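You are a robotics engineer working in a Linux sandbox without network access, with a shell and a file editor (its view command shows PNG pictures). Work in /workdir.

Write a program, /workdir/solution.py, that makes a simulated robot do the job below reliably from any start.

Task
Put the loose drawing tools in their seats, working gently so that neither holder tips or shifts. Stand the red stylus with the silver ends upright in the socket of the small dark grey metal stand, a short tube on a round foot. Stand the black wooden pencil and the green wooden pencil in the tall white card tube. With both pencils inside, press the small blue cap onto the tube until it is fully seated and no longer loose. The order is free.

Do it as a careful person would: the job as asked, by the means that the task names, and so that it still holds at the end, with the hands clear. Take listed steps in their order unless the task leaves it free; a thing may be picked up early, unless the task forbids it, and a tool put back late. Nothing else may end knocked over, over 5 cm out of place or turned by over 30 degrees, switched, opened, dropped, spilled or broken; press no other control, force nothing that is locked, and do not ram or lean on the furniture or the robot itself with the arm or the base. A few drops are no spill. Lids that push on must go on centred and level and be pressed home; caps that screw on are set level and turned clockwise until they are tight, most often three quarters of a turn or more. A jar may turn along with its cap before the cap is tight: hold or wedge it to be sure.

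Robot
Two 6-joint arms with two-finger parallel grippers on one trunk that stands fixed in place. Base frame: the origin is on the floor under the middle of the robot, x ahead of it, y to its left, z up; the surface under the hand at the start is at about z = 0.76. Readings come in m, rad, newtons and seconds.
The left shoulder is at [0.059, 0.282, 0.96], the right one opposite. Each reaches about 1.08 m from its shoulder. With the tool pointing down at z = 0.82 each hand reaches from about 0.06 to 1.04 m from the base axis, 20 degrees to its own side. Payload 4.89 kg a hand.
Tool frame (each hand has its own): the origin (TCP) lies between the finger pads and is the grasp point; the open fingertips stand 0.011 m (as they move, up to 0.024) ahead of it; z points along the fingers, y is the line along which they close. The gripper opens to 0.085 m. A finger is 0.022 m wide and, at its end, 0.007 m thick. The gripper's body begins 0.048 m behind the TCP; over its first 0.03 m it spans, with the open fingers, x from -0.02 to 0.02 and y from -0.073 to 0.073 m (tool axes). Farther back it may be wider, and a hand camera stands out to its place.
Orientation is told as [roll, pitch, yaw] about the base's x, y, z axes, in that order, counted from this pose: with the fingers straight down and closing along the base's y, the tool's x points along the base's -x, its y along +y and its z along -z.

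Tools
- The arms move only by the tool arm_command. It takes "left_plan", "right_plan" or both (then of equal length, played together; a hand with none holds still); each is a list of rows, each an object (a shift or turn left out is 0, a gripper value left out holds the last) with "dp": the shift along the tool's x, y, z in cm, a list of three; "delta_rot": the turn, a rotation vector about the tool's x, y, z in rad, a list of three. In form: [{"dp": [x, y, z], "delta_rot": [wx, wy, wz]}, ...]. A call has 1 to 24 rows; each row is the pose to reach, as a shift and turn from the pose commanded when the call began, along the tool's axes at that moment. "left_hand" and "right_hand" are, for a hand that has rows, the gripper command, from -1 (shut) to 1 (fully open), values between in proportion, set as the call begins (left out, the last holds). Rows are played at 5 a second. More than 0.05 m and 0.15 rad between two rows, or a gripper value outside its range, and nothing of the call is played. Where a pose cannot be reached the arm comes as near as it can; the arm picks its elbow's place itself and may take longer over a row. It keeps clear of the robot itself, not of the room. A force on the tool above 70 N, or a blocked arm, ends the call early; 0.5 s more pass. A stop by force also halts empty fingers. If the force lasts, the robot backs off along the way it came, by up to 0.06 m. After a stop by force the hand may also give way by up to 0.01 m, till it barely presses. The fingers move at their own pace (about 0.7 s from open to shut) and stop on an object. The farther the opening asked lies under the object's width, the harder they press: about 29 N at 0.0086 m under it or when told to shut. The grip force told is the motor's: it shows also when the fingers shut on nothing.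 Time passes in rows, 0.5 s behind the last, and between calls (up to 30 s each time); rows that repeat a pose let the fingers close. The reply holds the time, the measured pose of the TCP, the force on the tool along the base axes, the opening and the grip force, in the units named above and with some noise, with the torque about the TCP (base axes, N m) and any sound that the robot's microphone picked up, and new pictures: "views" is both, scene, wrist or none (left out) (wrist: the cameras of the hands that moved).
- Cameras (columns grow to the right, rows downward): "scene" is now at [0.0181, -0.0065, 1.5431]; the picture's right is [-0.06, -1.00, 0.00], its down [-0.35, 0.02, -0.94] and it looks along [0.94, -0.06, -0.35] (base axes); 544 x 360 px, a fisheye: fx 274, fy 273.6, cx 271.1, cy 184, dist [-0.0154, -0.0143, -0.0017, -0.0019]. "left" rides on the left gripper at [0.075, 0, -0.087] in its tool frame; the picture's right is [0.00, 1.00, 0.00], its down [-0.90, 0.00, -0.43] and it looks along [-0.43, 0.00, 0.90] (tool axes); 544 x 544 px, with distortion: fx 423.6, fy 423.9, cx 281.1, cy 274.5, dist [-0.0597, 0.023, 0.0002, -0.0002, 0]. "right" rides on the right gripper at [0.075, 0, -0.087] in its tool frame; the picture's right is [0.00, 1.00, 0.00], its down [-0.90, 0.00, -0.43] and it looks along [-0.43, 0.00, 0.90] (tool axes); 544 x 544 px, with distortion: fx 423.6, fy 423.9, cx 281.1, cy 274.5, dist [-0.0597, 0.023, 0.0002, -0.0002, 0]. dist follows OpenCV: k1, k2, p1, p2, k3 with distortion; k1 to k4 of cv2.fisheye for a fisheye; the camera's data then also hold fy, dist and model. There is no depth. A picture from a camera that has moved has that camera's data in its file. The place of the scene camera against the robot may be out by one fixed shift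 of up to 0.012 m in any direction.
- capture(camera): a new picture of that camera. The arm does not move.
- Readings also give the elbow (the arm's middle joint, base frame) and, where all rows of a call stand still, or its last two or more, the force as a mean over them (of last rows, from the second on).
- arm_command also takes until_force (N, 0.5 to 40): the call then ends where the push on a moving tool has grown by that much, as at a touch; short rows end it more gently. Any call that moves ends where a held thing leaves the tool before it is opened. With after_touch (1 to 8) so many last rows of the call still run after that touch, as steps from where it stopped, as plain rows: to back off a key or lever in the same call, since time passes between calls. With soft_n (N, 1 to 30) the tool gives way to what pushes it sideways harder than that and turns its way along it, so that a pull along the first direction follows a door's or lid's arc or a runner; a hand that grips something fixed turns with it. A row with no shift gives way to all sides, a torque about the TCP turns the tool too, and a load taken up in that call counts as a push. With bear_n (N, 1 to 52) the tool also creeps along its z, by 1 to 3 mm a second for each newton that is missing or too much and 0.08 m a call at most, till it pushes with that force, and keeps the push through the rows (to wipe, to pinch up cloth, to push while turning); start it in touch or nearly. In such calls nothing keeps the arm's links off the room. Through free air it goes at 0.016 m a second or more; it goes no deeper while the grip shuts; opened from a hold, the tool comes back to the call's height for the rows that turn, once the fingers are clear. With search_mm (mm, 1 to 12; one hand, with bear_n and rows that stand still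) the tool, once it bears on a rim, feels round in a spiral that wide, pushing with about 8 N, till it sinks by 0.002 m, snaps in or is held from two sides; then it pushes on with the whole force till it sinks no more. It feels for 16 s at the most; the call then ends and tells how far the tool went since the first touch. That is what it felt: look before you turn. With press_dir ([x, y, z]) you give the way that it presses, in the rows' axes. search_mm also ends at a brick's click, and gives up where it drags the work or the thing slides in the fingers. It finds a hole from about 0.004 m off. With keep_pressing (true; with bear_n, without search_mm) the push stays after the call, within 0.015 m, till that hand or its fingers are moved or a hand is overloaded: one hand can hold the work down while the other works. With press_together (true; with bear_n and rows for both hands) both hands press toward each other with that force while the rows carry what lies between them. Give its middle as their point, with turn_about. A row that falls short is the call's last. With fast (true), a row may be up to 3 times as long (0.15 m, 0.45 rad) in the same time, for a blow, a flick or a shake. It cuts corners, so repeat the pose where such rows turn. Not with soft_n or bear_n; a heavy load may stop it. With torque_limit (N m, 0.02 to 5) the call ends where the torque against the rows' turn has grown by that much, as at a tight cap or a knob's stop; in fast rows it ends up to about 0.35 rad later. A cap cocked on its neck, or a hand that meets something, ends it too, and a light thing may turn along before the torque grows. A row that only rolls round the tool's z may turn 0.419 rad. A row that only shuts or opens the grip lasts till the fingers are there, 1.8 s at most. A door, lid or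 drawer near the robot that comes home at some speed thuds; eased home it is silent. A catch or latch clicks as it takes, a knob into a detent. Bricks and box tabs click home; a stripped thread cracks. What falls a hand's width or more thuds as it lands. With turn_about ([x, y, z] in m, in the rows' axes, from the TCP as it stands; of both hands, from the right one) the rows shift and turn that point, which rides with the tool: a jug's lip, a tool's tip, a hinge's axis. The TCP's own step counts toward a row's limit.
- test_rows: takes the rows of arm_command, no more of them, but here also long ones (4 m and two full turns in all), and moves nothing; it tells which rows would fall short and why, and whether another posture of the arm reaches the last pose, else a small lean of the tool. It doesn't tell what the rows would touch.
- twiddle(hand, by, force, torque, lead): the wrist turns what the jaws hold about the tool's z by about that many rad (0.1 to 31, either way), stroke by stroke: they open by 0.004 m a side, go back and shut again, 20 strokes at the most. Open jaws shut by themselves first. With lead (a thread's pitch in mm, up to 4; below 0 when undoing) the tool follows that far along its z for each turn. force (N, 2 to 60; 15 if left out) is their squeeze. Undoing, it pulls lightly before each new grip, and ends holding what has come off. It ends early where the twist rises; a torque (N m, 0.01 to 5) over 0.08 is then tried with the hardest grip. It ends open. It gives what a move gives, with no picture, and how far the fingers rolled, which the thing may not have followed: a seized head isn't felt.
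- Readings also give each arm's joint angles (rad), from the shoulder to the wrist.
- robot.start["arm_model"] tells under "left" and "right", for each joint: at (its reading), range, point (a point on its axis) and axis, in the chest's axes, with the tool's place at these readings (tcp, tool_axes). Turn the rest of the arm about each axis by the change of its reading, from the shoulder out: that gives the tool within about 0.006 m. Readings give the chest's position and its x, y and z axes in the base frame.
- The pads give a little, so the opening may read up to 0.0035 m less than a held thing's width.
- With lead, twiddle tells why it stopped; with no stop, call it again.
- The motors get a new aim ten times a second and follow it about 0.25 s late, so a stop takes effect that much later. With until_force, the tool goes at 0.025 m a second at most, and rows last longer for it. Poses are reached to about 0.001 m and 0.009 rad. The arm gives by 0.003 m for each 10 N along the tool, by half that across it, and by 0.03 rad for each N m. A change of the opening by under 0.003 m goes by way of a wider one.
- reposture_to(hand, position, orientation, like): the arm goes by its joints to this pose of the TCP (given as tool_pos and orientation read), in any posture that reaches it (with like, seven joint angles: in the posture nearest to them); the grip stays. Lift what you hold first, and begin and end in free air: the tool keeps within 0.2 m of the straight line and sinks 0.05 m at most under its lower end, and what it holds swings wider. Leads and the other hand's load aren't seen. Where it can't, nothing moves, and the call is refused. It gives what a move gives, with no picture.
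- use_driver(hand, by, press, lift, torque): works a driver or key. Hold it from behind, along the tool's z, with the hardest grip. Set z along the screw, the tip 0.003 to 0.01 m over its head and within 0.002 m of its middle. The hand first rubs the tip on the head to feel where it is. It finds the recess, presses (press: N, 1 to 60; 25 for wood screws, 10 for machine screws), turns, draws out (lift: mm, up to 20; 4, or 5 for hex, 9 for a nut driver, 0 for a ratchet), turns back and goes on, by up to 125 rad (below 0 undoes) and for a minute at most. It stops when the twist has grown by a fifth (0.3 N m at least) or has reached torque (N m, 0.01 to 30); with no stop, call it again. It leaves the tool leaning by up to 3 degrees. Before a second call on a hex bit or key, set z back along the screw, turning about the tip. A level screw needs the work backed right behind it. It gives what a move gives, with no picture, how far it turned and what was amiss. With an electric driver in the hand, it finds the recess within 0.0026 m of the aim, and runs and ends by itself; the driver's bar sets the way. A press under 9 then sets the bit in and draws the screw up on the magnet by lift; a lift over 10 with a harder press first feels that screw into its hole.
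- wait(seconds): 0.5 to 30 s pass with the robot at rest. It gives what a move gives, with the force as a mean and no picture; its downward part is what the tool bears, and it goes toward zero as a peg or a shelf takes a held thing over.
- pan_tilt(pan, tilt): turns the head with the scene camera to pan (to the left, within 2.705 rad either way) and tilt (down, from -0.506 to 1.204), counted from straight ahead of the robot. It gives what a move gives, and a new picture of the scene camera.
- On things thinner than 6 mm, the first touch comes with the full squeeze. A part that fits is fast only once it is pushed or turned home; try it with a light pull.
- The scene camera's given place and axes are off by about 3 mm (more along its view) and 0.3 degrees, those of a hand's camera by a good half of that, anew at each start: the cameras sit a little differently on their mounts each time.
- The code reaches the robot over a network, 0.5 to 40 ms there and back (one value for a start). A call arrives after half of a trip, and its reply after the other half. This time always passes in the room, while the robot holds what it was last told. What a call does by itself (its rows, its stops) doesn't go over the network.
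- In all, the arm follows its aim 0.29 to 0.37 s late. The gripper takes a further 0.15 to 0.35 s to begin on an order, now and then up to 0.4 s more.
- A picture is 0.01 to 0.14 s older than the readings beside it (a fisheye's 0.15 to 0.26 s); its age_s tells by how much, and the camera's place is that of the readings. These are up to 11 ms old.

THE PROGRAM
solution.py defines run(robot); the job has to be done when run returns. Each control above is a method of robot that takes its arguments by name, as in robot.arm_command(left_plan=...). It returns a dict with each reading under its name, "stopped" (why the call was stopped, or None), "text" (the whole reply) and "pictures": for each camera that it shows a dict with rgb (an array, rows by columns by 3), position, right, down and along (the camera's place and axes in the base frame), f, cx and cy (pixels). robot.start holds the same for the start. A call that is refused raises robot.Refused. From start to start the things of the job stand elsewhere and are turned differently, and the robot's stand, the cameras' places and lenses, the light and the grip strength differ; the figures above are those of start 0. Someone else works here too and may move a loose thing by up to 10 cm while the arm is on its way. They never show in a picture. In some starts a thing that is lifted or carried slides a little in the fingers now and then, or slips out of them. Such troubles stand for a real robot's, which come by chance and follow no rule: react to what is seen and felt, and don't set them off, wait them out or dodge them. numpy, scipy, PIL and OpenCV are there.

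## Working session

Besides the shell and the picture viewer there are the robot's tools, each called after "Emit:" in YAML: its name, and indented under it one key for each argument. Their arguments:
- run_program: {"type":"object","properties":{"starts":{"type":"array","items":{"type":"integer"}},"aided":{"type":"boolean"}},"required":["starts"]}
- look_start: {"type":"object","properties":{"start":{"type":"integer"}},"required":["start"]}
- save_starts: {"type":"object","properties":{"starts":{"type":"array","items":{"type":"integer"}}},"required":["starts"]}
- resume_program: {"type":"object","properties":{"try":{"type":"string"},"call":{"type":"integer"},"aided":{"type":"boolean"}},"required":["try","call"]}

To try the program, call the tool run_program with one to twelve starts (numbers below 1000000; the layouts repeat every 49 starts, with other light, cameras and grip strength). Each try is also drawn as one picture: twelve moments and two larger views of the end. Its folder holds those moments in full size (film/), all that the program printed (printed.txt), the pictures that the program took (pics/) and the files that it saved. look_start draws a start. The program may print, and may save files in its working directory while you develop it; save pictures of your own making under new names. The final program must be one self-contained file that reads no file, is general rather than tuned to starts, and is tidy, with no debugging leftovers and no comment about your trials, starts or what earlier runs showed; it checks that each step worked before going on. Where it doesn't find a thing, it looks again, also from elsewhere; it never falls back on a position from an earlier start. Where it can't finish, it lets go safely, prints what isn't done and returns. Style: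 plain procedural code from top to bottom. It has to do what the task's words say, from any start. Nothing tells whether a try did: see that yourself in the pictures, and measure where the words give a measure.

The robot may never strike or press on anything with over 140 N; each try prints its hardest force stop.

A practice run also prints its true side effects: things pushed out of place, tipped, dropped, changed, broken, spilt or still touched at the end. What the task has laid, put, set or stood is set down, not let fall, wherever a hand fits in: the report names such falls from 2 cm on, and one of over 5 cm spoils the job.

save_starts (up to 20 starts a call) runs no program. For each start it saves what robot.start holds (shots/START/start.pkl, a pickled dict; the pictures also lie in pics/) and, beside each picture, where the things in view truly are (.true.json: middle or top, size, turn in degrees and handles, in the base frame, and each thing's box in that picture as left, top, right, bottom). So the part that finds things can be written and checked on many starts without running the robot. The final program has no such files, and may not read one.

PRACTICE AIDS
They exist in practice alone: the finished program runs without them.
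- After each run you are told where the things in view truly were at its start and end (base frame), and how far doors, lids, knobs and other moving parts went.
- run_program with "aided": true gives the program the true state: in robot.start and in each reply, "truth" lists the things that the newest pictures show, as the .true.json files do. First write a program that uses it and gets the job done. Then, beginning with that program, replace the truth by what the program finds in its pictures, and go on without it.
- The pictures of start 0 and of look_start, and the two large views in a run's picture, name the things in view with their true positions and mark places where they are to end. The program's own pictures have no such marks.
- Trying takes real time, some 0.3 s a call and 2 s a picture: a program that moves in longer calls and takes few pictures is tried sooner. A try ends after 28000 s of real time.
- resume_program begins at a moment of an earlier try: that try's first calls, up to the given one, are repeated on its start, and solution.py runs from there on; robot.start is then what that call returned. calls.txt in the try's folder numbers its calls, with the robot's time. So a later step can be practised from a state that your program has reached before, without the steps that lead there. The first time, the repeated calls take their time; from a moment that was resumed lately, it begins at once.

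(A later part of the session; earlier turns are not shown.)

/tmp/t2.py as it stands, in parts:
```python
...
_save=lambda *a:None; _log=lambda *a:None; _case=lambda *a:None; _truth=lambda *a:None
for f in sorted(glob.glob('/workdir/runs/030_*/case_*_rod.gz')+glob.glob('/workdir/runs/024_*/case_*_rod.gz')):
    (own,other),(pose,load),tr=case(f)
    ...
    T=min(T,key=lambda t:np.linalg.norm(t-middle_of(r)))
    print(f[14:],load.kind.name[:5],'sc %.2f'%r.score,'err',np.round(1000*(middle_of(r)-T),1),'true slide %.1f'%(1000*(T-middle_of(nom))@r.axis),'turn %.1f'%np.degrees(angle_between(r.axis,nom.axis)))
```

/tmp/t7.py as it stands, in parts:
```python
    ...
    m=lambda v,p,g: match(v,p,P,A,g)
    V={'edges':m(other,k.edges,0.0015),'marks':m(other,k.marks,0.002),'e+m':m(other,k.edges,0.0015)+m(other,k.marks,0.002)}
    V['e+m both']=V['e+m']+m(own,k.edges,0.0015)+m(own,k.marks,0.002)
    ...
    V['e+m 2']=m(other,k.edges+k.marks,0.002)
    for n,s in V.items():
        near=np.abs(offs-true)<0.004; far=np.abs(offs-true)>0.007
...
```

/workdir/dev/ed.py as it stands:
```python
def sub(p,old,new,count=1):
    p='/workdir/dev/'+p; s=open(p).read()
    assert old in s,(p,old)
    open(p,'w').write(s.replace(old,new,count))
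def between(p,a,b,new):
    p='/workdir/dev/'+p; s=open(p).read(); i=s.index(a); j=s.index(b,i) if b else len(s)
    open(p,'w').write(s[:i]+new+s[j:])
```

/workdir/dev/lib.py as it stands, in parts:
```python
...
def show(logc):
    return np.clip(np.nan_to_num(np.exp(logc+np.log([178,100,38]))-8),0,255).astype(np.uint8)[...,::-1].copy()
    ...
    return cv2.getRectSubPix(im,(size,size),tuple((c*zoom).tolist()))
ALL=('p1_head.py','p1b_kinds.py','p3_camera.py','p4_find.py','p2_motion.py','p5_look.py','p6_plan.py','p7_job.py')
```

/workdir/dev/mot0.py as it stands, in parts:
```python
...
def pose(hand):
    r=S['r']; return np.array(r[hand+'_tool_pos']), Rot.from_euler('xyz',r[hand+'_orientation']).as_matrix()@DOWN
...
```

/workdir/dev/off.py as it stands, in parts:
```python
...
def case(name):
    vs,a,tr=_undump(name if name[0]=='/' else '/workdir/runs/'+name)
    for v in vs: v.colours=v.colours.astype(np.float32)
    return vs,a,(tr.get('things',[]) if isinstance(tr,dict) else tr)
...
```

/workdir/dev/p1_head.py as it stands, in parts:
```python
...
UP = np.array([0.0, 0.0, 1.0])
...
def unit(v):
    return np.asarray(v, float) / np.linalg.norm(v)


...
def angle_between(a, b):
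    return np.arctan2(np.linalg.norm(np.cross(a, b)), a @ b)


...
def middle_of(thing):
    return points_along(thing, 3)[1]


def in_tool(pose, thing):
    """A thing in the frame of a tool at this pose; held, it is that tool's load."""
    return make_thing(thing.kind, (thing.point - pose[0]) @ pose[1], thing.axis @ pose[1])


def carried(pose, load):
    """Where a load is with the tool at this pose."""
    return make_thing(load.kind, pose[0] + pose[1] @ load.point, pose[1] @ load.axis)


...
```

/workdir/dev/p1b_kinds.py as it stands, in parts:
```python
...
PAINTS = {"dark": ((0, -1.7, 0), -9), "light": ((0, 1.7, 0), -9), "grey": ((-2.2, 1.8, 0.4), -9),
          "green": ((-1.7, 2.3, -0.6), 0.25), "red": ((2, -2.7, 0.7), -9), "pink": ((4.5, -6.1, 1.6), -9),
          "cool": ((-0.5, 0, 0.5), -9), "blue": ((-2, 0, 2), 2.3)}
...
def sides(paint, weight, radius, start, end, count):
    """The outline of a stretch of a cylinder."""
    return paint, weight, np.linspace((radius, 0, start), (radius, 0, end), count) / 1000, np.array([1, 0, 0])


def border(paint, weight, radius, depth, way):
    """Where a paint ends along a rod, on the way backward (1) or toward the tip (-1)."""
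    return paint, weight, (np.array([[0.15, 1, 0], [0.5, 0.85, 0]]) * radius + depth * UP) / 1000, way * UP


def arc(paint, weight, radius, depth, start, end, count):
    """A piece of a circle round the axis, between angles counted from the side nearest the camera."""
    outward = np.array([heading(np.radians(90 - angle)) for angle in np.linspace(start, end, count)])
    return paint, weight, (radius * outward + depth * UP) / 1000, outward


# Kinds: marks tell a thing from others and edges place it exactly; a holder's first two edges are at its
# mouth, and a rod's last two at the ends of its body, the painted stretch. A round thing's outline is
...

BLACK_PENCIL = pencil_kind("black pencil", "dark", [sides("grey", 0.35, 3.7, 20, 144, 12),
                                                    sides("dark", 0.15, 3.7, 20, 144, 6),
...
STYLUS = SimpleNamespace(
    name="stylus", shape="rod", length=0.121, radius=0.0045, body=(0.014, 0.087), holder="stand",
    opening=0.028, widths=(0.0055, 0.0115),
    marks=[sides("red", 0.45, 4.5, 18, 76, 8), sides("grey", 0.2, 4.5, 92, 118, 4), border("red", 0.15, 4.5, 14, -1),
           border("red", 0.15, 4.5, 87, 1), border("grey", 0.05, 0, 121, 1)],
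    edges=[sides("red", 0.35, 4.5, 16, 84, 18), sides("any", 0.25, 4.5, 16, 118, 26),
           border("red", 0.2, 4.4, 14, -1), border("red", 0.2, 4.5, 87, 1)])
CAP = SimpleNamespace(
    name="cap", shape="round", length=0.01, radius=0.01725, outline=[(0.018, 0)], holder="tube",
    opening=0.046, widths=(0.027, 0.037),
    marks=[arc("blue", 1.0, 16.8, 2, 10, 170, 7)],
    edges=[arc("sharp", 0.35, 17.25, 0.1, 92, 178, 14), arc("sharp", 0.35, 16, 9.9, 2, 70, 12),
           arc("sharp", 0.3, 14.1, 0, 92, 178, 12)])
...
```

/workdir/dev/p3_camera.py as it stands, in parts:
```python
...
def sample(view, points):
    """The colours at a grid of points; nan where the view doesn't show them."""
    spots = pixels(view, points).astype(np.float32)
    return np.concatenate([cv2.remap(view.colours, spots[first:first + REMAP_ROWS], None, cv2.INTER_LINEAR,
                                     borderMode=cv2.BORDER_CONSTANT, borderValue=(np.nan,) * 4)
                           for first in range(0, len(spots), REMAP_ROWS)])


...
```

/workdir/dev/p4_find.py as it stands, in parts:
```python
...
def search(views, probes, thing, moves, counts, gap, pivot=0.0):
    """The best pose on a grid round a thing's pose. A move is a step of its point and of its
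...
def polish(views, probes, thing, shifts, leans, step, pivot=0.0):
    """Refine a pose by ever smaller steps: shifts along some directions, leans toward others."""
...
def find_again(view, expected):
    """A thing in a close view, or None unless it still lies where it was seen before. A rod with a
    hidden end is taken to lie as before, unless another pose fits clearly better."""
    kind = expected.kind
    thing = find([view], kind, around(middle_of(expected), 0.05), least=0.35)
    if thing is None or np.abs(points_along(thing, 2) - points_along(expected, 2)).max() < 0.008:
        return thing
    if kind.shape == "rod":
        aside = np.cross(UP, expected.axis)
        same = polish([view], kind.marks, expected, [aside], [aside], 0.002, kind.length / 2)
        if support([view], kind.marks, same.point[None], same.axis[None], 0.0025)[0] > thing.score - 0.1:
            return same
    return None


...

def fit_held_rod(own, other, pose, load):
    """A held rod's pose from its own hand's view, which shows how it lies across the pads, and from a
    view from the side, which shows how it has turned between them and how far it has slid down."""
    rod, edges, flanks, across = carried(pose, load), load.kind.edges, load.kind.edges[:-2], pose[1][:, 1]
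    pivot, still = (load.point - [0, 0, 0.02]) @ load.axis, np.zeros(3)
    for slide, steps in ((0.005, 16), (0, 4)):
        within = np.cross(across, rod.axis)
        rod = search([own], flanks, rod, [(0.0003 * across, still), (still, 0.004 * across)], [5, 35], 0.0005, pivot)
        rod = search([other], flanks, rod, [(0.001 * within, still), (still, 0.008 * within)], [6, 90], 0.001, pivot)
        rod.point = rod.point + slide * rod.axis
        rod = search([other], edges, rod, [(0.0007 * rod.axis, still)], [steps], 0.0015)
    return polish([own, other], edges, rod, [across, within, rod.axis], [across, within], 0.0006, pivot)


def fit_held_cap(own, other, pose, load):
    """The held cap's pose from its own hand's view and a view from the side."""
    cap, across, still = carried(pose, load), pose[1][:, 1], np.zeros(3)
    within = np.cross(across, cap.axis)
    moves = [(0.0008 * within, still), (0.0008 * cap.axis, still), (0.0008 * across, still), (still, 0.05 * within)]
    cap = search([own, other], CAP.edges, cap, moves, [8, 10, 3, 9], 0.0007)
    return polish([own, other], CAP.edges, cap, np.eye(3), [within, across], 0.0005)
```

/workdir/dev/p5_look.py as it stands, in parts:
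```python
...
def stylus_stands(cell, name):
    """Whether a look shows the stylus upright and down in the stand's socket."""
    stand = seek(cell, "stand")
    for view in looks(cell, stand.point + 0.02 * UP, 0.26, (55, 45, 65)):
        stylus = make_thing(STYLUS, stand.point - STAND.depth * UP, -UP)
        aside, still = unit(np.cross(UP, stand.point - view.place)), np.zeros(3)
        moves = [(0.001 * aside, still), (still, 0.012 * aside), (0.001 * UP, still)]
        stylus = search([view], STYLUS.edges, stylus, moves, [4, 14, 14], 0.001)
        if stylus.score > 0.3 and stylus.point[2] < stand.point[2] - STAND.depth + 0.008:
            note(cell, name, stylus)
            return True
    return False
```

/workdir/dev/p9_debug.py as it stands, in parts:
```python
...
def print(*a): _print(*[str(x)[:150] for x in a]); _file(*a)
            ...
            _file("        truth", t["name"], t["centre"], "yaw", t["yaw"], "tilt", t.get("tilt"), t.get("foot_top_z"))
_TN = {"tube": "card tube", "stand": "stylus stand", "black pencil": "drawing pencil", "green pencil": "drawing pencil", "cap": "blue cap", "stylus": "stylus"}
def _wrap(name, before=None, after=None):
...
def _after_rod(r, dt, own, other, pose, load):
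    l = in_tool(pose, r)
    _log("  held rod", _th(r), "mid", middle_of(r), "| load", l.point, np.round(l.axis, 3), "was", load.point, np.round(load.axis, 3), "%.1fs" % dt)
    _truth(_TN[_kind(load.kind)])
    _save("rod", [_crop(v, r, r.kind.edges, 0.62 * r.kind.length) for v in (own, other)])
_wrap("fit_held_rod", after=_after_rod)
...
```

```bash
cd /workdir/dev && python3 - <<'E'
s=open('/tmp/t7.py').read()
i=s.index("    V={'edges'"); j=s.index("    for n,s in V.items()")
s=s[:i]+'''    def tip(p,r,a,b): return [sides(p,0.5,r,a,a+b,12),sides(p,-0.5,r,-b,0,12)]
    body={'black pencil':'dark','green pencil':'green','stylus':'red'}[k.name]; R=4.5 if k is STYLUS else 3.7
    V={}
    V['any']=m(other,tip('any',R,17,36)+k.edges[-2:],0.0015)
    V['body']=m(other,tip(body,R,17,36)+k.edges[-2:],0.0015)
    V['any+body']=V['any']+V['body']
    V['any+body+own']=V['any+body']+m(own,k.edges[-2:]+k.marks[-4:],0.0015)
    V['any+own']=V['any']+m(own,k.edges[-2:],0.0015)
    both=tip('any',R,17,36)+tip(body,R,17,36)+2*k.edges[-2:]
    V['both views']=m(other,both,0.0015)+m(own,both,0.0015)
    both=[sides('any',-0.4,R,-36,0,12),sides(body,-0.4,R,-36,0,12)]+k.edges+k.marks
    V['e+m+neg both']=m(other,both,0.0015)+m(own,both,0.0015)
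'''+s[j:]
open('/tmp/t7.py','w').write(s)
E
python3 /tmp/t7.py
```

```text
031_start4/case_43_rod.gz true offset -0.048206822297397284
('black pencil', 'any') 23 median 0.24 -0.08:031_4/43 -0.01:031_4/63 0.07:024_4/43 0.07:031_5/56
('black pencil', 'any+body') 23 median 0.53 -0.20:031_4/63 0.04:031_4/43 0.17:024_8/44 0.34:030_13/43
('black pencil', 'any+body+own') 23 median 0.76 0.06:031_4/63 0.16:031_4/43 0.44:024_8/44 0.60:024_4/43
('black pencil', 'any+own') 23 median 0.34 -0.08:031_4/43 0.13:031_4/63 0.20:031_5/56 0.22:031_17/52
('black pencil', 'body') 23 median 0.27 -0.42:031_4/63 -0.26:024_8/44 -0.05:031_4/43 0.17:031_5/56
('black pencil', 'both views') 23 median 0.66 -0.83:031_4/63 -0.51:024_8/44 -0.10:031_4/43 0.39:031_18/42
('black pencil', 'e+m+neg both') 23 median 0.72 0.03:031_4/43 0.43:031_18/42 0.55:031_4/63 0.56:030_16/43
('green pencil', 'any') 23 median 0.22 0.16:031_5/109 0.17:031_4/87 0.19:024_7/66 0.20:030_14/76
('green pencil', 'any+body') 23 median 0.50 0.42:024_7/66 0.45:031_4/87 0.45:031_18/66 0.46:030_16/81
('green pencil', 'any+body+own') 23 median 0.62 0.52:030_12/78 0.53:031_18/66 0.55:031_15/110 0.57:031_12/69
('green pencil', 'any+own') 23 median 0.31 0.23:030_12/78 0.23:031_5/109 0.26:031_18/66 0.26:030_9/111
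('green pencil', 'body') 23 median 0.24 0.18:030_10/67 0.20:030_16/81 0.20:031_18/66 0.22:024_7/66
('green pencil', 'both views') 23 median 0.49 0.16:031_12/69 0.20:030_12/78 0.25:030_18/66 0.28:031_18/66
('green pencil', 'e+m+neg both') 23 median 0.47 0.31:030_12/78 0.37:031_18/66 0.39:031_15/110 0.39:031_12/65
('stylus', 'any') 17 median 0.17 -0.02:030_17/119 0.07:030_13/143 0.08:030_18/163 0.10:030_16/148
('stylus', 'any+body') 17 median 0.63 0.28:030_18/163 0.33:030_17/119 0.42:024_8/138 0.46:024_4/162
('stylus', 'any+body+own') 17 median 1.19 0.82:030_17/119 0.97:030_18/163 1.06:024_8/138 1.10:030_16/148
('stylus', 'any+own') 17 median 0.45 0.27:030_17/119 0.37:030_16/148 0.38:024_8/138 0.40:030_18/163
('stylus', 'body') 17 median 0.37 0.15:030_18/163 0.24:024_8/138 0.27:024_4/162 0.28:030_17/119
('stylus', 'both views') 17 median 1.29 0.92:030_18/163 0.97:030_17/119 1.01:024_4/162 1.05:030_13/143
('stylus', 'e+m+neg both') 17 median 0.94 0.49:030_17/119 0.76:030_9/197 0.81:024_8/138 0.81:024_7/147
```

```bash
cd /workdir/dev && cat > /tmp/t8.py <<'E'
exec(open('/workdir/dev/off.py').read())
_save=lambda *a:None; _log=lambda *a:None; _case=lambda *a:None; _truth=lambda *a:None
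ims=[]
for f in sorted(glob.glob('/workdir/runs/03[01]*/case_*_rod.gz')):
    (own,other),(pose,load),tr=case(f); k=load.kind
    if k is STYLUS: continue
    r=fit_held_rod(own,other,pose,load); ac=pose[1][:,1]
    s,t=np.meshgrid(np.arange(110,240,0.25)/1000,np.arange(-5,5,0.25)/1000,indexing='ij')
    P=r.point-s[...,None]*r.axis+t[...,None]*ac-0.003*pose[1][:,2]
    c=sample(own,P); ims.append(np.vstack([np.clip(show(c).astype(float)*1.6,0,255).astype(np.uint8)]))
cv2.imwrite('/tmp/a.png',np.hstack(ims))
E
python3 /tmp/t8.py
```

```text
(no output)
```

View /tmp/a.png

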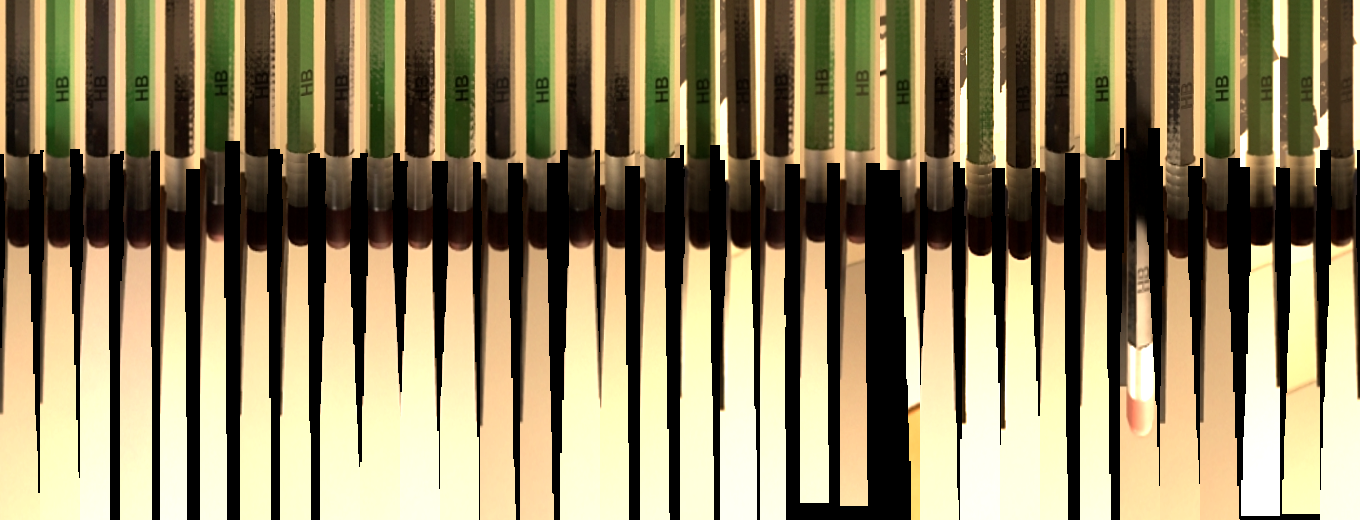

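```bash
cd /workdir/dev && python3 - <<'E'
s=open('/tmp/t7.py').read()
i=s.index("    V={}"); j=s.index("    for n,s in V.items()")
s=s[:i]+'''    V={}
    for w in (0.2,0.4,0.6):
        p=k.edges+k.marks+([] if k is STYLUS else [border("pink",w,3.5,162.5,-1),border("pink",w,3,171.5,1)])
        V['e+m+pink %.1f'%w]=m(own,p,0.0015)+m(other,p,0.0015)
    p=k.edges+([] if k is STYLUS else [border("pink",0.3,3.5,162.5,-1),border("pink",0.3,3,171.5,1)])
    V['e+pink 0.3']=m(own,p,0.0015)+m(other,p,0.0015)
    V['e+pink 0.3 g2']=m(own,p,0.002)+m(other,p,0.002)
'''+s[j:]
open('/tmp/t7.py','w').write(s)
E
python3 /tmp/t7.py
```

```text
031_start4/case_43_rod.gz true offset -0.048206822297397284
('black pencil', 'e+m+pink 0.2') 23 median 0.81 0.37:031_4/43 0.38:024_1/43 0.53:031_18/42 0.59:030_16/43
('black pencil', 'e+m+pink 0.4') 23 median 1.06 0.17:024_1/43 0.72:031_18/42 0.75:031_4/43 0.92:030_18/42
('black pencil', 'e+m+pink 0.6') 23 median 1.38 -0.01:024_1/43 0.94:031_18/42 1.11:030_12/42 1.13:030_18/42
('black pencil', 'e+pink 0.3') 23 median 0.70 0.11:024_1/43 0.44:031_4/43 0.53:031_18/42 0.60:031_17/52
('black pencil', 'e+pink 0.3 g2') 23 median 0.79 0.25:024_1/43 0.44:031_4/43 0.58:031_18/42 0.64:030_18/42
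('green pencil', 'e+m+pink 0.2') 23 median 0.51 0.02:031_15/110 0.20:031_12/65 0.27:031_12/69 0.28:030_12/78
('green pencil', 'e+m+pink 0.4') 23 median 0.53 -0.38:031_15/110 0.05:031_12/65 0.06:031_12/69 0.18:030_18/66
('green pencil', 'e+m+pink 0.6') 23 median 0.53 -0.79:031_15/110 -0.14:031_12/69 -0.11:031_12/65 0.06:030_18/66
('green pencil', 'e+pink 0.3') 23 median 0.44 -0.16:031_15/110 0.18:031_12/69 0.20:031_12/65 0.24:030_18/66
('green pencil', 'e+pink 0.3 g2') 23 median 0.44 -0.13:031_15/110 0.22:031_12/69 0.22:031_12/65 0.25:030_18/66
('stylus', 'e+m+pink 0.2') 17 median 1.18 0.72:030_17/119 0.95:030_9/197 1.02:024_7/147 1.04:030_18/163
('stylus', 'e+m+pink 0.4') 17 median 1.18 0.72:030_17/119 0.95:030_9/197 1.02:024_7/147 1.04:030_18/163
('stylus', 'e+m+pink 0.6') 17 median 1.18 0.72:030_17/119 0.95:030_9/197 1.02:024_7/147 1.04:030_18/163
('stylus', 'e+pink 0.3') 17 median 0.54 0.33:030_17/119 0.44:024_8/138 0.45:024_7/147 0.47:030_16/148
('stylus', 'e+pink 0.3 g2') 17 median 0.50 0.27:030_17/119 0.40:030_16/148 0.43:024_7/147 0.44:030_13/143
```

```bash
cd /workdir/dev && python3 - <<'E'
s=open('/tmp/t7.py').read()
i=s.index("    V={}"); j=s.index("    for n,s in V.items()")
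s=s[:i]+'''    V={}
    for fl in (-0.5,0,0.3):
      PAINTS['pink']=(PAINTS['pink'][0],fl)
      for w in (0.2,0.4):
        p=k.edges+k.marks+([] if k is STYLUS else [border("pink",w,3.5,162.5,-1),border("pink",w,3,171.5,1)])
        if k is not STYLUS: V['fl %.1f pink %.1f'%(fl,w)]=m(own,p,0.0015)+m(other,p,0.0015)
'''+s[j:]
open('/tmp/t7.py','w').write(s)
E
python3 /tmp/t7.py
```

```text
031_start4/case_43_rod.gz true offset -0.048206822297397284
('black pencil', 'fl -0.5 pink 0.2') 23 median 0.80 0.35:031_4/43 0.45:024_1/43 0.52:031_18/42 0.56:030_16/43
('black pencil', 'fl -0.5 pink 0.4') 23 median 1.06 0.25:024_1/43 0.70:031_18/42 0.72:031_4/43 0.89:030_16/43
('black pencil', 'fl 0.0 pink 0.2') 23 median 0.77 0.26:031_4/43 0.51:031_18/42 0.52:031_4/63 0.56:030_17/57
('black pencil', 'fl 0.0 pink 0.4') 23 median 1.04 0.58:031_4/43 0.60:024_1/43 0.66:031_18/42 0.83:030_17/57
('black pencil', 'fl 0.3 pink 0.2') 23 median 0.71 0.14:031_4/43 0.44:030_17/57 0.47:031_18/42 0.49:031_4/63
('black pencil', 'fl 0.3 pink 0.4') 23 median 0.98 0.37:031_4/43 0.57:031_18/42 0.58:030_17/57 0.60:024_1/43
('green pencil', 'fl -0.5 pink 0.2') 23 median 0.98 0.51:030_12/78 0.57:031_15/110 0.60:030_18/66 0.63:031_18/66
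('green pencil', 'fl -0.5 pink 0.4') 23 median 1.36 0.55:031_15/110 0.62:030_12/78 0.74:030_18/66 0.82:031_18/66
('green pencil', 'fl 0.0 pink 0.2') 23 median 0.90 0.58:030_12/78 0.58:031_15/110 0.61:031_18/66 0.61:030_18/66
('green pencil', 'fl 0.0 pink 0.4') 23 median 1.23 0.58:031_15/110 0.71:030_12/78 0.77:030_18/66 0.80:031_18/66
('green pencil', 'fl 0.3 pink 0.2') 23 median 0.81 0.50:030_12/78 0.58:031_15/110 0.59:031_18/66 0.60:030_18/66
('green pencil', 'fl 0.3 pink 0.4') 23 median 1.07 0.57:030_12/78 0.58:031_15/110 0.75:031_12/65 0.75:030_18/66
```

```bash
cd /workdir/dev && cat > /tmp/e.py <<'E'
from ed import *
between('p1b_kinds.py','# Kinds: marks','BLACK_PENCIL =','''# Kinds: marks tell a thing from others. A rod is placed exactly by its flanks and ends, and its body is
# its painted stretch. A round thing is placed by its edges, a holder's first two being at its mouth; its
# outline is (radius, depth under its top) of cylinders that cover it. The fingers come at a thing with an
# opening and hold it between two widths.
def pencil_kind(name, body_paint, body_marks):
    return SimpleNamespace(
        name=name, shape="rod", length=0.172, radius=0.004, body=(0.015, 0.149), holder="tube",
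        opening=0.028, widths=(0.0045, 0.0105),
        marks=[*body_marks, border(body_paint, 0.1, 3.7, 149, 1), border(body_paint, 0.1, 3.3, 15, -1),
               sides("grey", 0.1, 3.7, 152, 160, 2), sides("pink", 0.1, 3.5, 165, 169, 2),
               border("pink", 0.1, 3.5, 162.5, -1), border("cool", 0.1, 0, 172, 1)],
        flanks=[sides("any", 0.7, 3.7, 18, 146, 33)],
        ends=[border(body_paint, 0.15, 3.7, 149, 1), border(body_paint, 0.15, 3.3, 15, -1),
              border("pink", 0.4, 3.5, 162.5, -1), border("pink", 0.4, 3, 171.5, 1)])


''')
sub('p1b_kinds.py','''    edges=[sides("red", 0.35, 4.5, 16, 84, 18), sides("any", 0.25, 4.5, 16, 118, 26),
           border("red", 0.2, 4.4, 14, -1), border("red", 0.2, 4.5, 87, 1)])''','''    flanks=[sides("red", 0.35, 4.5, 16, 84, 18), sides("any", 0.25, 4.5, 16, 118, 26)],
    ends=[border("red", 0.2, 4.4, 14, -1), border("red", 0.2, 4.5, 87, 1)])''')
sub('p1b_kinds.py','"pink": ((4.5, -6.1, 1.6), -9)','"pink": ((4.5, -6.1, 1.6), 0)')
between('p4_find.py','def fit_held_rod','def fit_held_cap','''def fit_held_rod(own, other, pose, load):
    """A held rod's pose from its own hand's view, which shows how it lies across the pads, and from a
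    view from the side, which shows how it has turned between them. Both show how far it has slid."""
    rod, kind, across, still = carried(pose, load), load.kind, pose[1][:, 1], np.zeros(3)
    for _ in range(2):
        within, pivot = np.cross(across, rod.axis), (in_tool(pose, rod).point - 0.02 * UP) @ (rod.axis @ pose[1])
        rod = search([own], kind.flanks, rod, [(0.0003 * across, still), (still, 0.004 * across)], [5, 35], 0.0005, pivot)
        rod = search([other], kind.flanks, rod, [(0.001 * within, still), (still, 0.008 * within)], [6, 90], 0.001, pivot)
        rod = search([own, other], kind.flanks + kind.ends + kind.marks, rod, [(0.0007 * rod.axis, still)], [110], 0.0015)
    return polish([own, other], kind.flanks + kind.ends, rod, [across, within, rod.axis], [across, within], 0.0006, pivot)


''')
sub('p5_look.py','STYLUS.edges','STYLUS.flanks + STYLUS.ends')
sub('p9_debug.py','r.kind.edges, 0.62','r.kind.flanks + r.kind.ends, 0.62')
E
PYTHONPATH=. python3 /tmp/e.py; sed -i "s#glob.glob('/workdir/runs/030_\*/case#glob.glob('/workdir/runs/03*/case#" /tmp/t2.py; python3 /tmp/t2.py | sed 's/case_//; s/_rod.gz//; s/true slide//; s/  */ /g; s/start//; s/ sc//; s/ err//' | paste - - - 
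```

```text
024_0/134 stylu 0.57 [-1.5 -0.1 1.1] 0.8 turn 0.5	024_0/44 black 0.86 [ 0.7 0.5 -0.3] -0.4 turn 0.6	024_0/69 green 0.82 [ 0.7 0.8 -2.2] -1.2 turn 0.2
024_1/147 stylu 0.57 [-1.9 1.9 1.3] 3.0 turn 0.9	024_1/43 black 0.81 [ 1.3 -0.1 -0.5] 0.1 turn 0.6	024_1/77 green 0.76 [ 1.4 0.8 -0.2] 0.1 turn 0.5
024_2/139 stylu 0.54 [-2.7 0.2 1.1] 1.4 turn 0.1	024_2/49 black 0.82 [-0. 0.7 -1.1] 0.3 turn 0.1	024_2/73 green 0.70 [-0.6 0.9 -0.8] -0.9 turn 0.5
024_4/162 stylu 0.57 [ 1.2 -1.5 1.1] 2.2 turn 0.7	024_4/43 black 0.89 [ 0.7 1.2 -1.8] -0.0 turn 0.5	024_4/77 green 0.80 [ 0.8 0.9 -1. ] 0.5 turn 1.4
024_7/147 stylu 0.49 [-4.2 2.5 0.5] 2.7 turn 0.8	024_7/43 black 0.90 [-0.8 1.3 -0.7] 0.3 turn 2.3	024_7/66 green 0.84 [-0. 0.9 -1.2] -2.6 turn 0.4
024_8/131 stylu 0.57 [ 1.5 -1.5 0.9] 0.7 turn 0.9	024_8/138 stylu 0.55 [ 1.4 -1.7 1.3] 1.7 turn 0.4	024_8/44 black 0.98 [-0.3 -0.9 -0.3] 0.2 turn 1.1
024_8/68 green 0.90 [-0.7 -0.7 -0.2] -0.1 turn 0.4	030_10/138 stylu 0.52 [-2.3 -0.8 1.1] 1.9 turn 1.2	030_10/44 black 0.96 [ 0.7 0.7 -1.2] -0.1 turn 0.4
030_10/67 green 0.84 [-0.1 0.9 -0.5] -1.1 turn 1.1	030_11/143 stylu 0.51 [-3.3 -0.9 0.8] 1.4 turn 0.7	030_11/43 black 0.98 [-0.2 -0.7 -1. ] 0.3 turn 0.5
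030_11/77 green 0.78 [ 0.1 -0.8 -1.1] -2.6 turn 0.6	030_12/140 stylu 0.53 [-2.8 2.1 0.3] 0.7 turn 0.5	030_12/42 black 0.78 [ 0.5 1.1 -1.6] 1.2 turn 2.9
030_12/78 green 0.71 [ 1.1 0.9 -1.2] -1.9 turn 0.7	030_13/143 stylu 0.54 [ 1.9 -0.9 1.3] 3.9 turn 0.2	030_13/43 black 0.74 [1.1 0.8 0.6] -1.2 turn 1.7
030_13/83 green 0.70 [ 1.4 -0.1 0.2] 1.6 turn 1.2	030_14/169 stylu 0.63 [-2.7 0.7 0.5] 1.0 turn 0.1	030_14/42 black 0.87 [ 0.1 0.2 -0.6] 0.1 turn 0.1
030_14/76 green 0.76 [ 0.2 1.7 -1.1] -1.4 turn 0.3	030_15/103 black 0.96 [ 2.1 -0.4 -0.7] 1.7 turn 0.6	030_15/127 green 0.85 [ 2.2 -0.8 -1.3] 1.2 turn 0.2
030_15/196 stylu 0.55 [-1.2 0.1 1.3] 1.4 turn 0.3	030_16/148 stylu 0.50 [-2.5 -0.5 -0. ] 0.7 turn 1.2	030_16/43 black 0.93 [ 0.9 -1.2 -2.1] -0.5 turn 0.2
030_16/81 green 0.85 [ 1.2 -0.9 -1.1] 0.7 turn 0.4	030_17/119 stylu 0.54 [1.3 0.6 1.5] 1.4 turn 0.3	030_17/57 black 0.68 [ 0.3 1. -0.9] -0.4 turn 0.5
030_18/163 stylu 0.50 [ 2.3 -1.3 1.4] 0.8 turn 0.3	030_18/42 black 0.83 [ 1.2 0.3 -1.2] 1.9 turn 2.5	030_18/66 green 0.65 [ 0.8 1.3 -2. ] -0.4 turn 0.6
030_9/111 green 0.74 [ 0.4 1.4 -1. ] -1.9 turn 0.6	030_9/197 stylu 0.54 [-1.9 1.3 1.4] 2.7 turn 0.7	030_9/63 black 0.80 [ 0.9 1.2 -0.7] -0.6 turn 0.4
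031_12/42 black 0.76 [ 1.3 0.7 -1. ] 1.1 turn 0.6	031_12/65 green 0.75 [ 1.1 0.4 -0.8] 1.6 turn 12.1	031_12/69 green 0.73 [ 1.1 0.6 -1.3] 0.1 turn 0.8
031_15/110 green 0.69 [ 1.8 -0.4 -0.8] 1.6 turn 1.7	031_15/51 black 0.82 [ 1. -0.6 -1.4] 1.9 turn 2.1	031_17/106 green 0.75 [1. 2.2 0.1] -0.5 turn 0.9
031_17/52 black 0.75 [1.2 3.2 1.3] 1.9 turn 0.5	031_18/42 black 0.73 [ 0.1 1.5 -1.5] 0.8 turn 0.7	031_18/66 green 0.66 [ 0.3 0.9 -1.9] 0.0 turn 2.0
031_4/43 black 0.56 [1. 0.7 2.8] -55.1 turn 0.7	031_4/63 black 0.77 [ 0.2 -0.2 -0.2] 1.3 turn 1.6	031_4/87 green 0.88 [ 0.3 0.1 -0.3] 1.1 turn 0.4
031_5/105 green 0.83 [1.6 1.1 0. ] 3.4 turn 11.4	031_5/109 green 0.75 [1.4 1.2 0.1] -0.3 turn 0.6	031_5/56 black 0.73 [0.9 2. 0.1] -0.4 turn 0.9
```

```bash
cd /workdir/dev && python3 t_close.py 030_start9 030_start11 030_start12 030_start13 030_start14 030_start16 030_start18 031_start17 031_start5 2>&1 | cut -c1-420
```

```text
start9 bla 0.68(1,0) ~bla 0.80(1,-1) bla 0.55(0,-1) ~tub 0.49(1,1) gre 0.60(-1,-1) ~gre 0.87(2,0) gre 0.64(1,-0) ~tub 0.46(1,1) cap 0.74(2,1) ~tub 0.56(1,0) sty 0.87(-2,2) ~sty 0.87(-1,1) sty 0.89(-1,0) ~STA 0.80(2,1)
start11 bla 0.54(1,-0) ~tub 0.59(-0,-1) gre 0.69(2,0) ~gre 0.87(3,-0) gre 0.69(2,-0) ~tub 0.59(-0,-1) cap 0.76(0,-1) ~tub 0.73(-1,-1) sty 0.83(-1,1) ~STA 0.76(-0,-2)
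start12 bla 0.65(-1,-1) ~tub 0.60(1,1) gre 0.63(0,-1) ~gre 0.89(0,-1) gre 0.62(-0,-1) ~tub 0.68(1,1) cap 0.81(1,1) ~cap 0.80(1,1) cap 0.78(1,0) ~cap 0.82(2,1) cap 0.76(1,1) sty 0.80(-2,1) ~STA 0.85(2,1) ~cap 0.86(1,1) cap 0.75(1,1) ~cap 0.79(2,0) cap 0.77(1,0) ~cap 0.71(-0,1) cap 0.61(-0,1) ~cap 0.72(-0,1) cap 0.62(-0,1) ~cap 0.69(-0,0) cap 0.64(-1,2)
start13 bla 0.62(0,1) ~tub 0.54(2,3) gre 0.73(-1,-1) ~gre 0.90(-1,-1) gre 0.67(-0,-1) ~tub 0.55(2,2) cap 0.78(2,1) ~tub 0.76(-1,2) sty 0.83(0,4) ~STA 0.72(1,1)
start14 bla 0.66(-1,-0) ~tub 0.60(1,1) gre 0.67(-0,1) ~gre 1.01(0,0) gre 0.71(-0,-0) ~tub 0.69(0,1) cap 0.78(1,0) ~cap 0.80(1,-0) cap 0.75(1,0) ~tub 0.75(0,0) sty 0.89(-1,2) ~STA 0.83(1,1)
start16 bla 0.51(-2,-1) ~tub 0.58(0,-1) gre 0.81(-2,1) ~gre 0.90(0,-2) gre 0.67(0,-2) ~tub 0.57(0,-1) cap 0.77(1,-2) ~tub 0.73(0,-2) sty 0.92(1,1) ~STA 0.78(0,-2)
start18 bla 0.56(0,-0) ~tub 0.60(-0,0) gre 0.61(0,-1) ~tub 0.60(-0,1) cap 0.75(0,0) ~cap 0.80(2,1) cap 0.75(1,1) ~cap 0.79(1,0) cap 0.76(1,0) ~cap 0.82(-0,1) cap 0.76(-0,0) ~cap 0.78(0,1) cap 0.75(0,1) sty 0.83(-2,3) ~STA 0.83(1,0) ~cap 0.80(0,1) cap 0.75(0,1) ~cap 0.79(1,1) cap 0.74(1,1) ~cap 0.78(1,-0) cap 0.75(0,-0) ~cap 0.78(1,0) cap 0.74(1,0) ~cap 0.79(0,0) cap 0.76(0,0)
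start17 bla 0.45(1,0) ~bla 0.84(1,-0) bla 0.42(1,0) ~tub 0.50(1,2) gre 0.51(-10,1) ~gre 0.90(1,-1) gre 0.96(1,-2) ~gre 0.95(1,0) gre 0.70(1,0) ~tub 0.50(1,2) cap 0.78(0,2) ~tub 0.53(-1,2)
start5 bla 0.71(1,0) ~bla 0.79(3,0) bla 0.65(3,-1) ~tub 0.71(2,-1) gre 0.88(0,-1) ~gre 0.88(2,-2) gre 0.68(1,-2) ~gre 0.90(2,-2) gre 0.68(2,-1) ~tub 0.72(2,-0) ~tub 0.71(2,-0) cap 0.69(0,1) ~tub 0.65(2,-0)
```

```bash
cd /workdir/dev && sed -i 's/around(middle_of(expected), 0.05), least=0.35)/around(middle_of(expected), 0.05), least=0.28)/' p4_find.py && cat > /tmp/t9.py <<'E'
exec(open('/workdir/dev/off.py').read())
_save=lambda *a:None; _log=lambda *a:None; _case=lambda *a:None; _truth=lambda *a:None
import copy
def fit(views,pose,load):
    cap, across, still = carried(pose, load), pose[1][:, 1], np.zeros(3)
    within = np.cross(across, cap.axis)
    moves = [(0.0008 * within, still), (0.0008 * cap.axis, still), (0.0008 * across, still), (still, 0.05 * within)]
    cap = search(views, CAP.edges, cap, moves, [8, 10, 3, 9], 0.0007)
    return polish(views, CAP.edges, cap, np.eye(3), [within, across], 0.0005)
for f in sorted(sum((glob.glob('/workdir/runs/%s*/case_*_cap.gz'%r) for r in sys.argv[1:]),[])):
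    (own,other),(pose,load),tr=case(f); nom=carried(pose,load)
    T=[np.array(t['centre']) for t in tr if t['name']=='blue cap' and 'centre' in t][0]
    out=[f[14:].replace('case_','').replace('_cap.gz','').replace('start',''),'true',np.round(1000*(T-middle_of(nom))@pose[1],1)]
    for tag,views in (('own',[own]),('both',[own,other])):
        r=fit(views,pose,load)
        out+=[tag,'%.2f'%r.score,np.round(1000*(middle_of(r)-middle_of(nom))@pose[1],1),'%.0f'%np.degrees(angle_between(r.axis,nom.axis))]
    print(' '.join(str(o) for o in out).replace('  ',' '))
E
python3 /tmp/t9.py 024 030 031
```

```text
024_0/93 true [ 0.3 1.2 -0.2] own 0.73 [-1.1 1.6 0.2] 1 both 0.44 [-1.4 1.5 0.7] 2
024_1/101 true [ 1.3 1.4 -0.5] own 0.60 [-0.4 1.2 1.3] 3 both 0.37 [ 0.5 1.2 -0.2] 1
024_2/97 true [ 0.3 0.1 -0.4] own 0.54 [0.3 1.3 1. ] 1 both 0.31 [0.8 1.2 0.3] 1
024_4/101 true [-0.5 -0.9 -2.2] own 0.55 [-2.8 -1.  1.6] 5 both 0.38 [-1.8 -0.9 -0.1] 0
024_7/108 true [ 0.8 -2.1 0.2] own 0.62 [-1.2 -1.1 1.4] 2 both 0.43 [-0. -1.1 -0.2] 1
024_8/91 true [ 0.2 -0.9 -0.6] own 0.64 [-1.3 -0.7 0.5] 1 both 0.45 [-0.9 -0.8 -0.2] 1
030_10/91 true [-0.6 0.3 -0.4] own 0.52 [-2.1 1.3 2. ] 1 both 0.37 [-0.9 1.4 -0. ] 2
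030_11/102 true [-0.2 1.2 -1.3] own 0.57 [-1.  0.  1.1] 3 both 0.39 [-0.1 0.1 -0.5] 1
030_13/106 true [2.3 1. 0.1] own 0.54 [0.2 1.4 0.6] 2 both 0.37 [ 0.6 1.4 -0.1] 1
030_14/121 true [-1.6 -0.8 0.2] own 0.45 [-1.6 -0.8 1.3] 2 both 0.25 [-0.9 -0.8 -0. ] 4
030_15/153 true [ 2.  2.5 -0.7] own 0.33 [0.3 1.2 0.6] 2 both 0.21 [0.4 1.1 0.1] 0
030_15/156 true [ 2.  2.5 -0.7] own 0.33 [-0.2 1.  1.4] 2 both 0.29 [0.6 0.9 0.3] 1
030_16/106 true [1.7 2.8 0.4] own 0.51 [-0.5 1.3 1.2] 1 both 0.36 [ 0.2 1.2 -0.1] 2
030_9/137 true [ 1.3 -1.2 -1.2] own 0.34 [-0.8 -0.1 1. ] 1 both 0.29 [-0.1 -0. -0.3] 1
031_12/95 true [ 0.1 -0.1 -0.2] own 0.48 [-0.6 1.1 1.2] 1 both 0.27 [-0.9 0.9 1.5] 3
031_15/137 true [ 0.7 1.9 -0.2] own 0.35 [-2.3 1.  2.8] 1 both 0.20 [-2.9 1.1 4.2] 4
031_17/132 true [-0.3 -1.1 0.8] own 0.51 [-1.9 0.7 2.6] 4 both 0.36 [-1.9 0.8 2.6] 2
031_18/91 true [0.6 0.3 1.1] own 0.43 [-0.6 1.3 2.6] 1 both 0.24 [0.5 1.4 1. ] 2
031_4/111 true [ 0.6 -0.3 -2. ] own 0.59 [-1. -0.1 -1. ] 1 both 0.35 [-0.4 -0.1 -2. ] 1
031_5/135 true [ 2.1 1.7 -0.7] own 0.44 [-0.7 2.2 1.9] 1 both 0.28 [0.2 2.2 0.1] 0
```

```bash
cd /workdir/dev && cat > /tmp/t10.py <<'E'
exec(open('/workdir/dev/off.py').read())
C=[]
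for f in sorted(sum((glob.glob('/workdir/runs/%s*/case_*_cap.gz'%r) for r in ('024','030','031')),[])):
    (own,other),(pose,load),tr=case(f); C.append((own,pose,load))
def fit(view,pose,load,E):
    cap, across, still = carried(pose, load), pose[1][:, 1], np.zeros(3)
    within = np.cross(across, cap.axis)
    moves = [(0.0008 * within, still), (0.0008 * cap.axis, still), (0.0008 * across, still), (still, 0.05 * within)]
    cap = search([view], E, cap, moves, [4, 5, 3, 2], 0.0007)
    return polish([view], E, cap, np.eye(3), [within, across], 0.0005)
for a,b,c,d in [(17.25,16,14.1,9.9),(17,16,14.1,9.9),(17.25,15.7,14.1,9.9),(17.25,16,13.85,9.9),(17.25,16,14.1,9.5),(17,15.75,13.9,9.75),(17.1,15.6,14,9.9),(17.1,15.4,14,10)]:
    E=[arc("sharp", 0.35, a, 0.1, 92, 178, 14), arc("sharp", 0.35, b, d, 2, 70, 12), arc("sharp", 0.3, c, 0, 92, 178, 12)]
    D=[];S=[]
    for own,pose,load in C:
        r=fit(own,pose,load,E); nom=carried(pose,load); los=unit(middle_of(nom)-own.place); dv=1000*(middle_of(r)-middle_of(nom))
        D.append((dv@los,dv@np.cross(los,pose[1][:,1]),np.degrees(angle_between(r.axis,nom.axis)))); S.append(r.score)
    D=np.array(D); print((a,b,c,d),'mean',np.round(D.mean(0),2),'sd',np.round(D.std(0),2),'score %.3f min %.2f'%(np.mean(S),min(S)),flush=True)
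E
python3 /tmp/t10.py; grep -h -B1 "held cap" ../runs/03[01]_*/log.txt ../runs/024_*/log.txt | grep mouth | awk '{print $NF}' | tr '\n' ' '; echo; for r in ../runs/030_* ../runs/024_* ../runs/031_*; do grep -A12 "PICK cap" $r/log.txt | grep -m1 "mouth" | awk '{printf "%s ", $NF}'; done
```

```text
(17.25, 16, 14.1, 9.9) mean [1.54 0.12 1.8 ] sd [0.96 0.68 1.05] score 0.506 min 0.33
(17, 16, 14.1, 9.9) mean [1.51 0.15 2.64] sd [1.   0.67 1.29] score 0.499 min 0.33
(17.25, 15.7, 14.1, 9.9) mean [ 0.28 -0.03  1.73] sd [1.05 0.68 0.82] score 0.506 min 0.33
(17.25, 16, 13.85, 9.9) mean [0.27 0.2  1.34] sd [1.35 0.71 0.88] score 0.487 min 0.30
(17.25, 16, 14.1, 9.5) mean [1.17 0.   2.55] sd [1.03 0.7  1.19] score 0.503 min 0.31
(17, 15.75, 13.9, 9.75) mean [-0.5   0.05  1.92] sd [0.88 0.69 1.07] score 0.505 min 0.33
(17.1, 15.6, 14, 9.9) mean [-0.39 -0.01  1.74] sd [1.01 0.67 0.98] score 0.506 min 0.32
(17.1, 15.4, 14, 10) mean [-0.89 -0.1   1.88] sd [1.02 0.65 1.2 ] score 0.504 min 0.32
0.42 0.42 0.46 0.60 0.51 0.47 0.41 0.40 0.39 0.42 0.29 0.50 0.42 0.39 
0.36 0.33 0.30 0.50 0.23 0.45 0.39 0.38 0.50 0.30 0.44 0.35 0.49 0.49 0.18 0.43 0.40 0.49 0.40 
```

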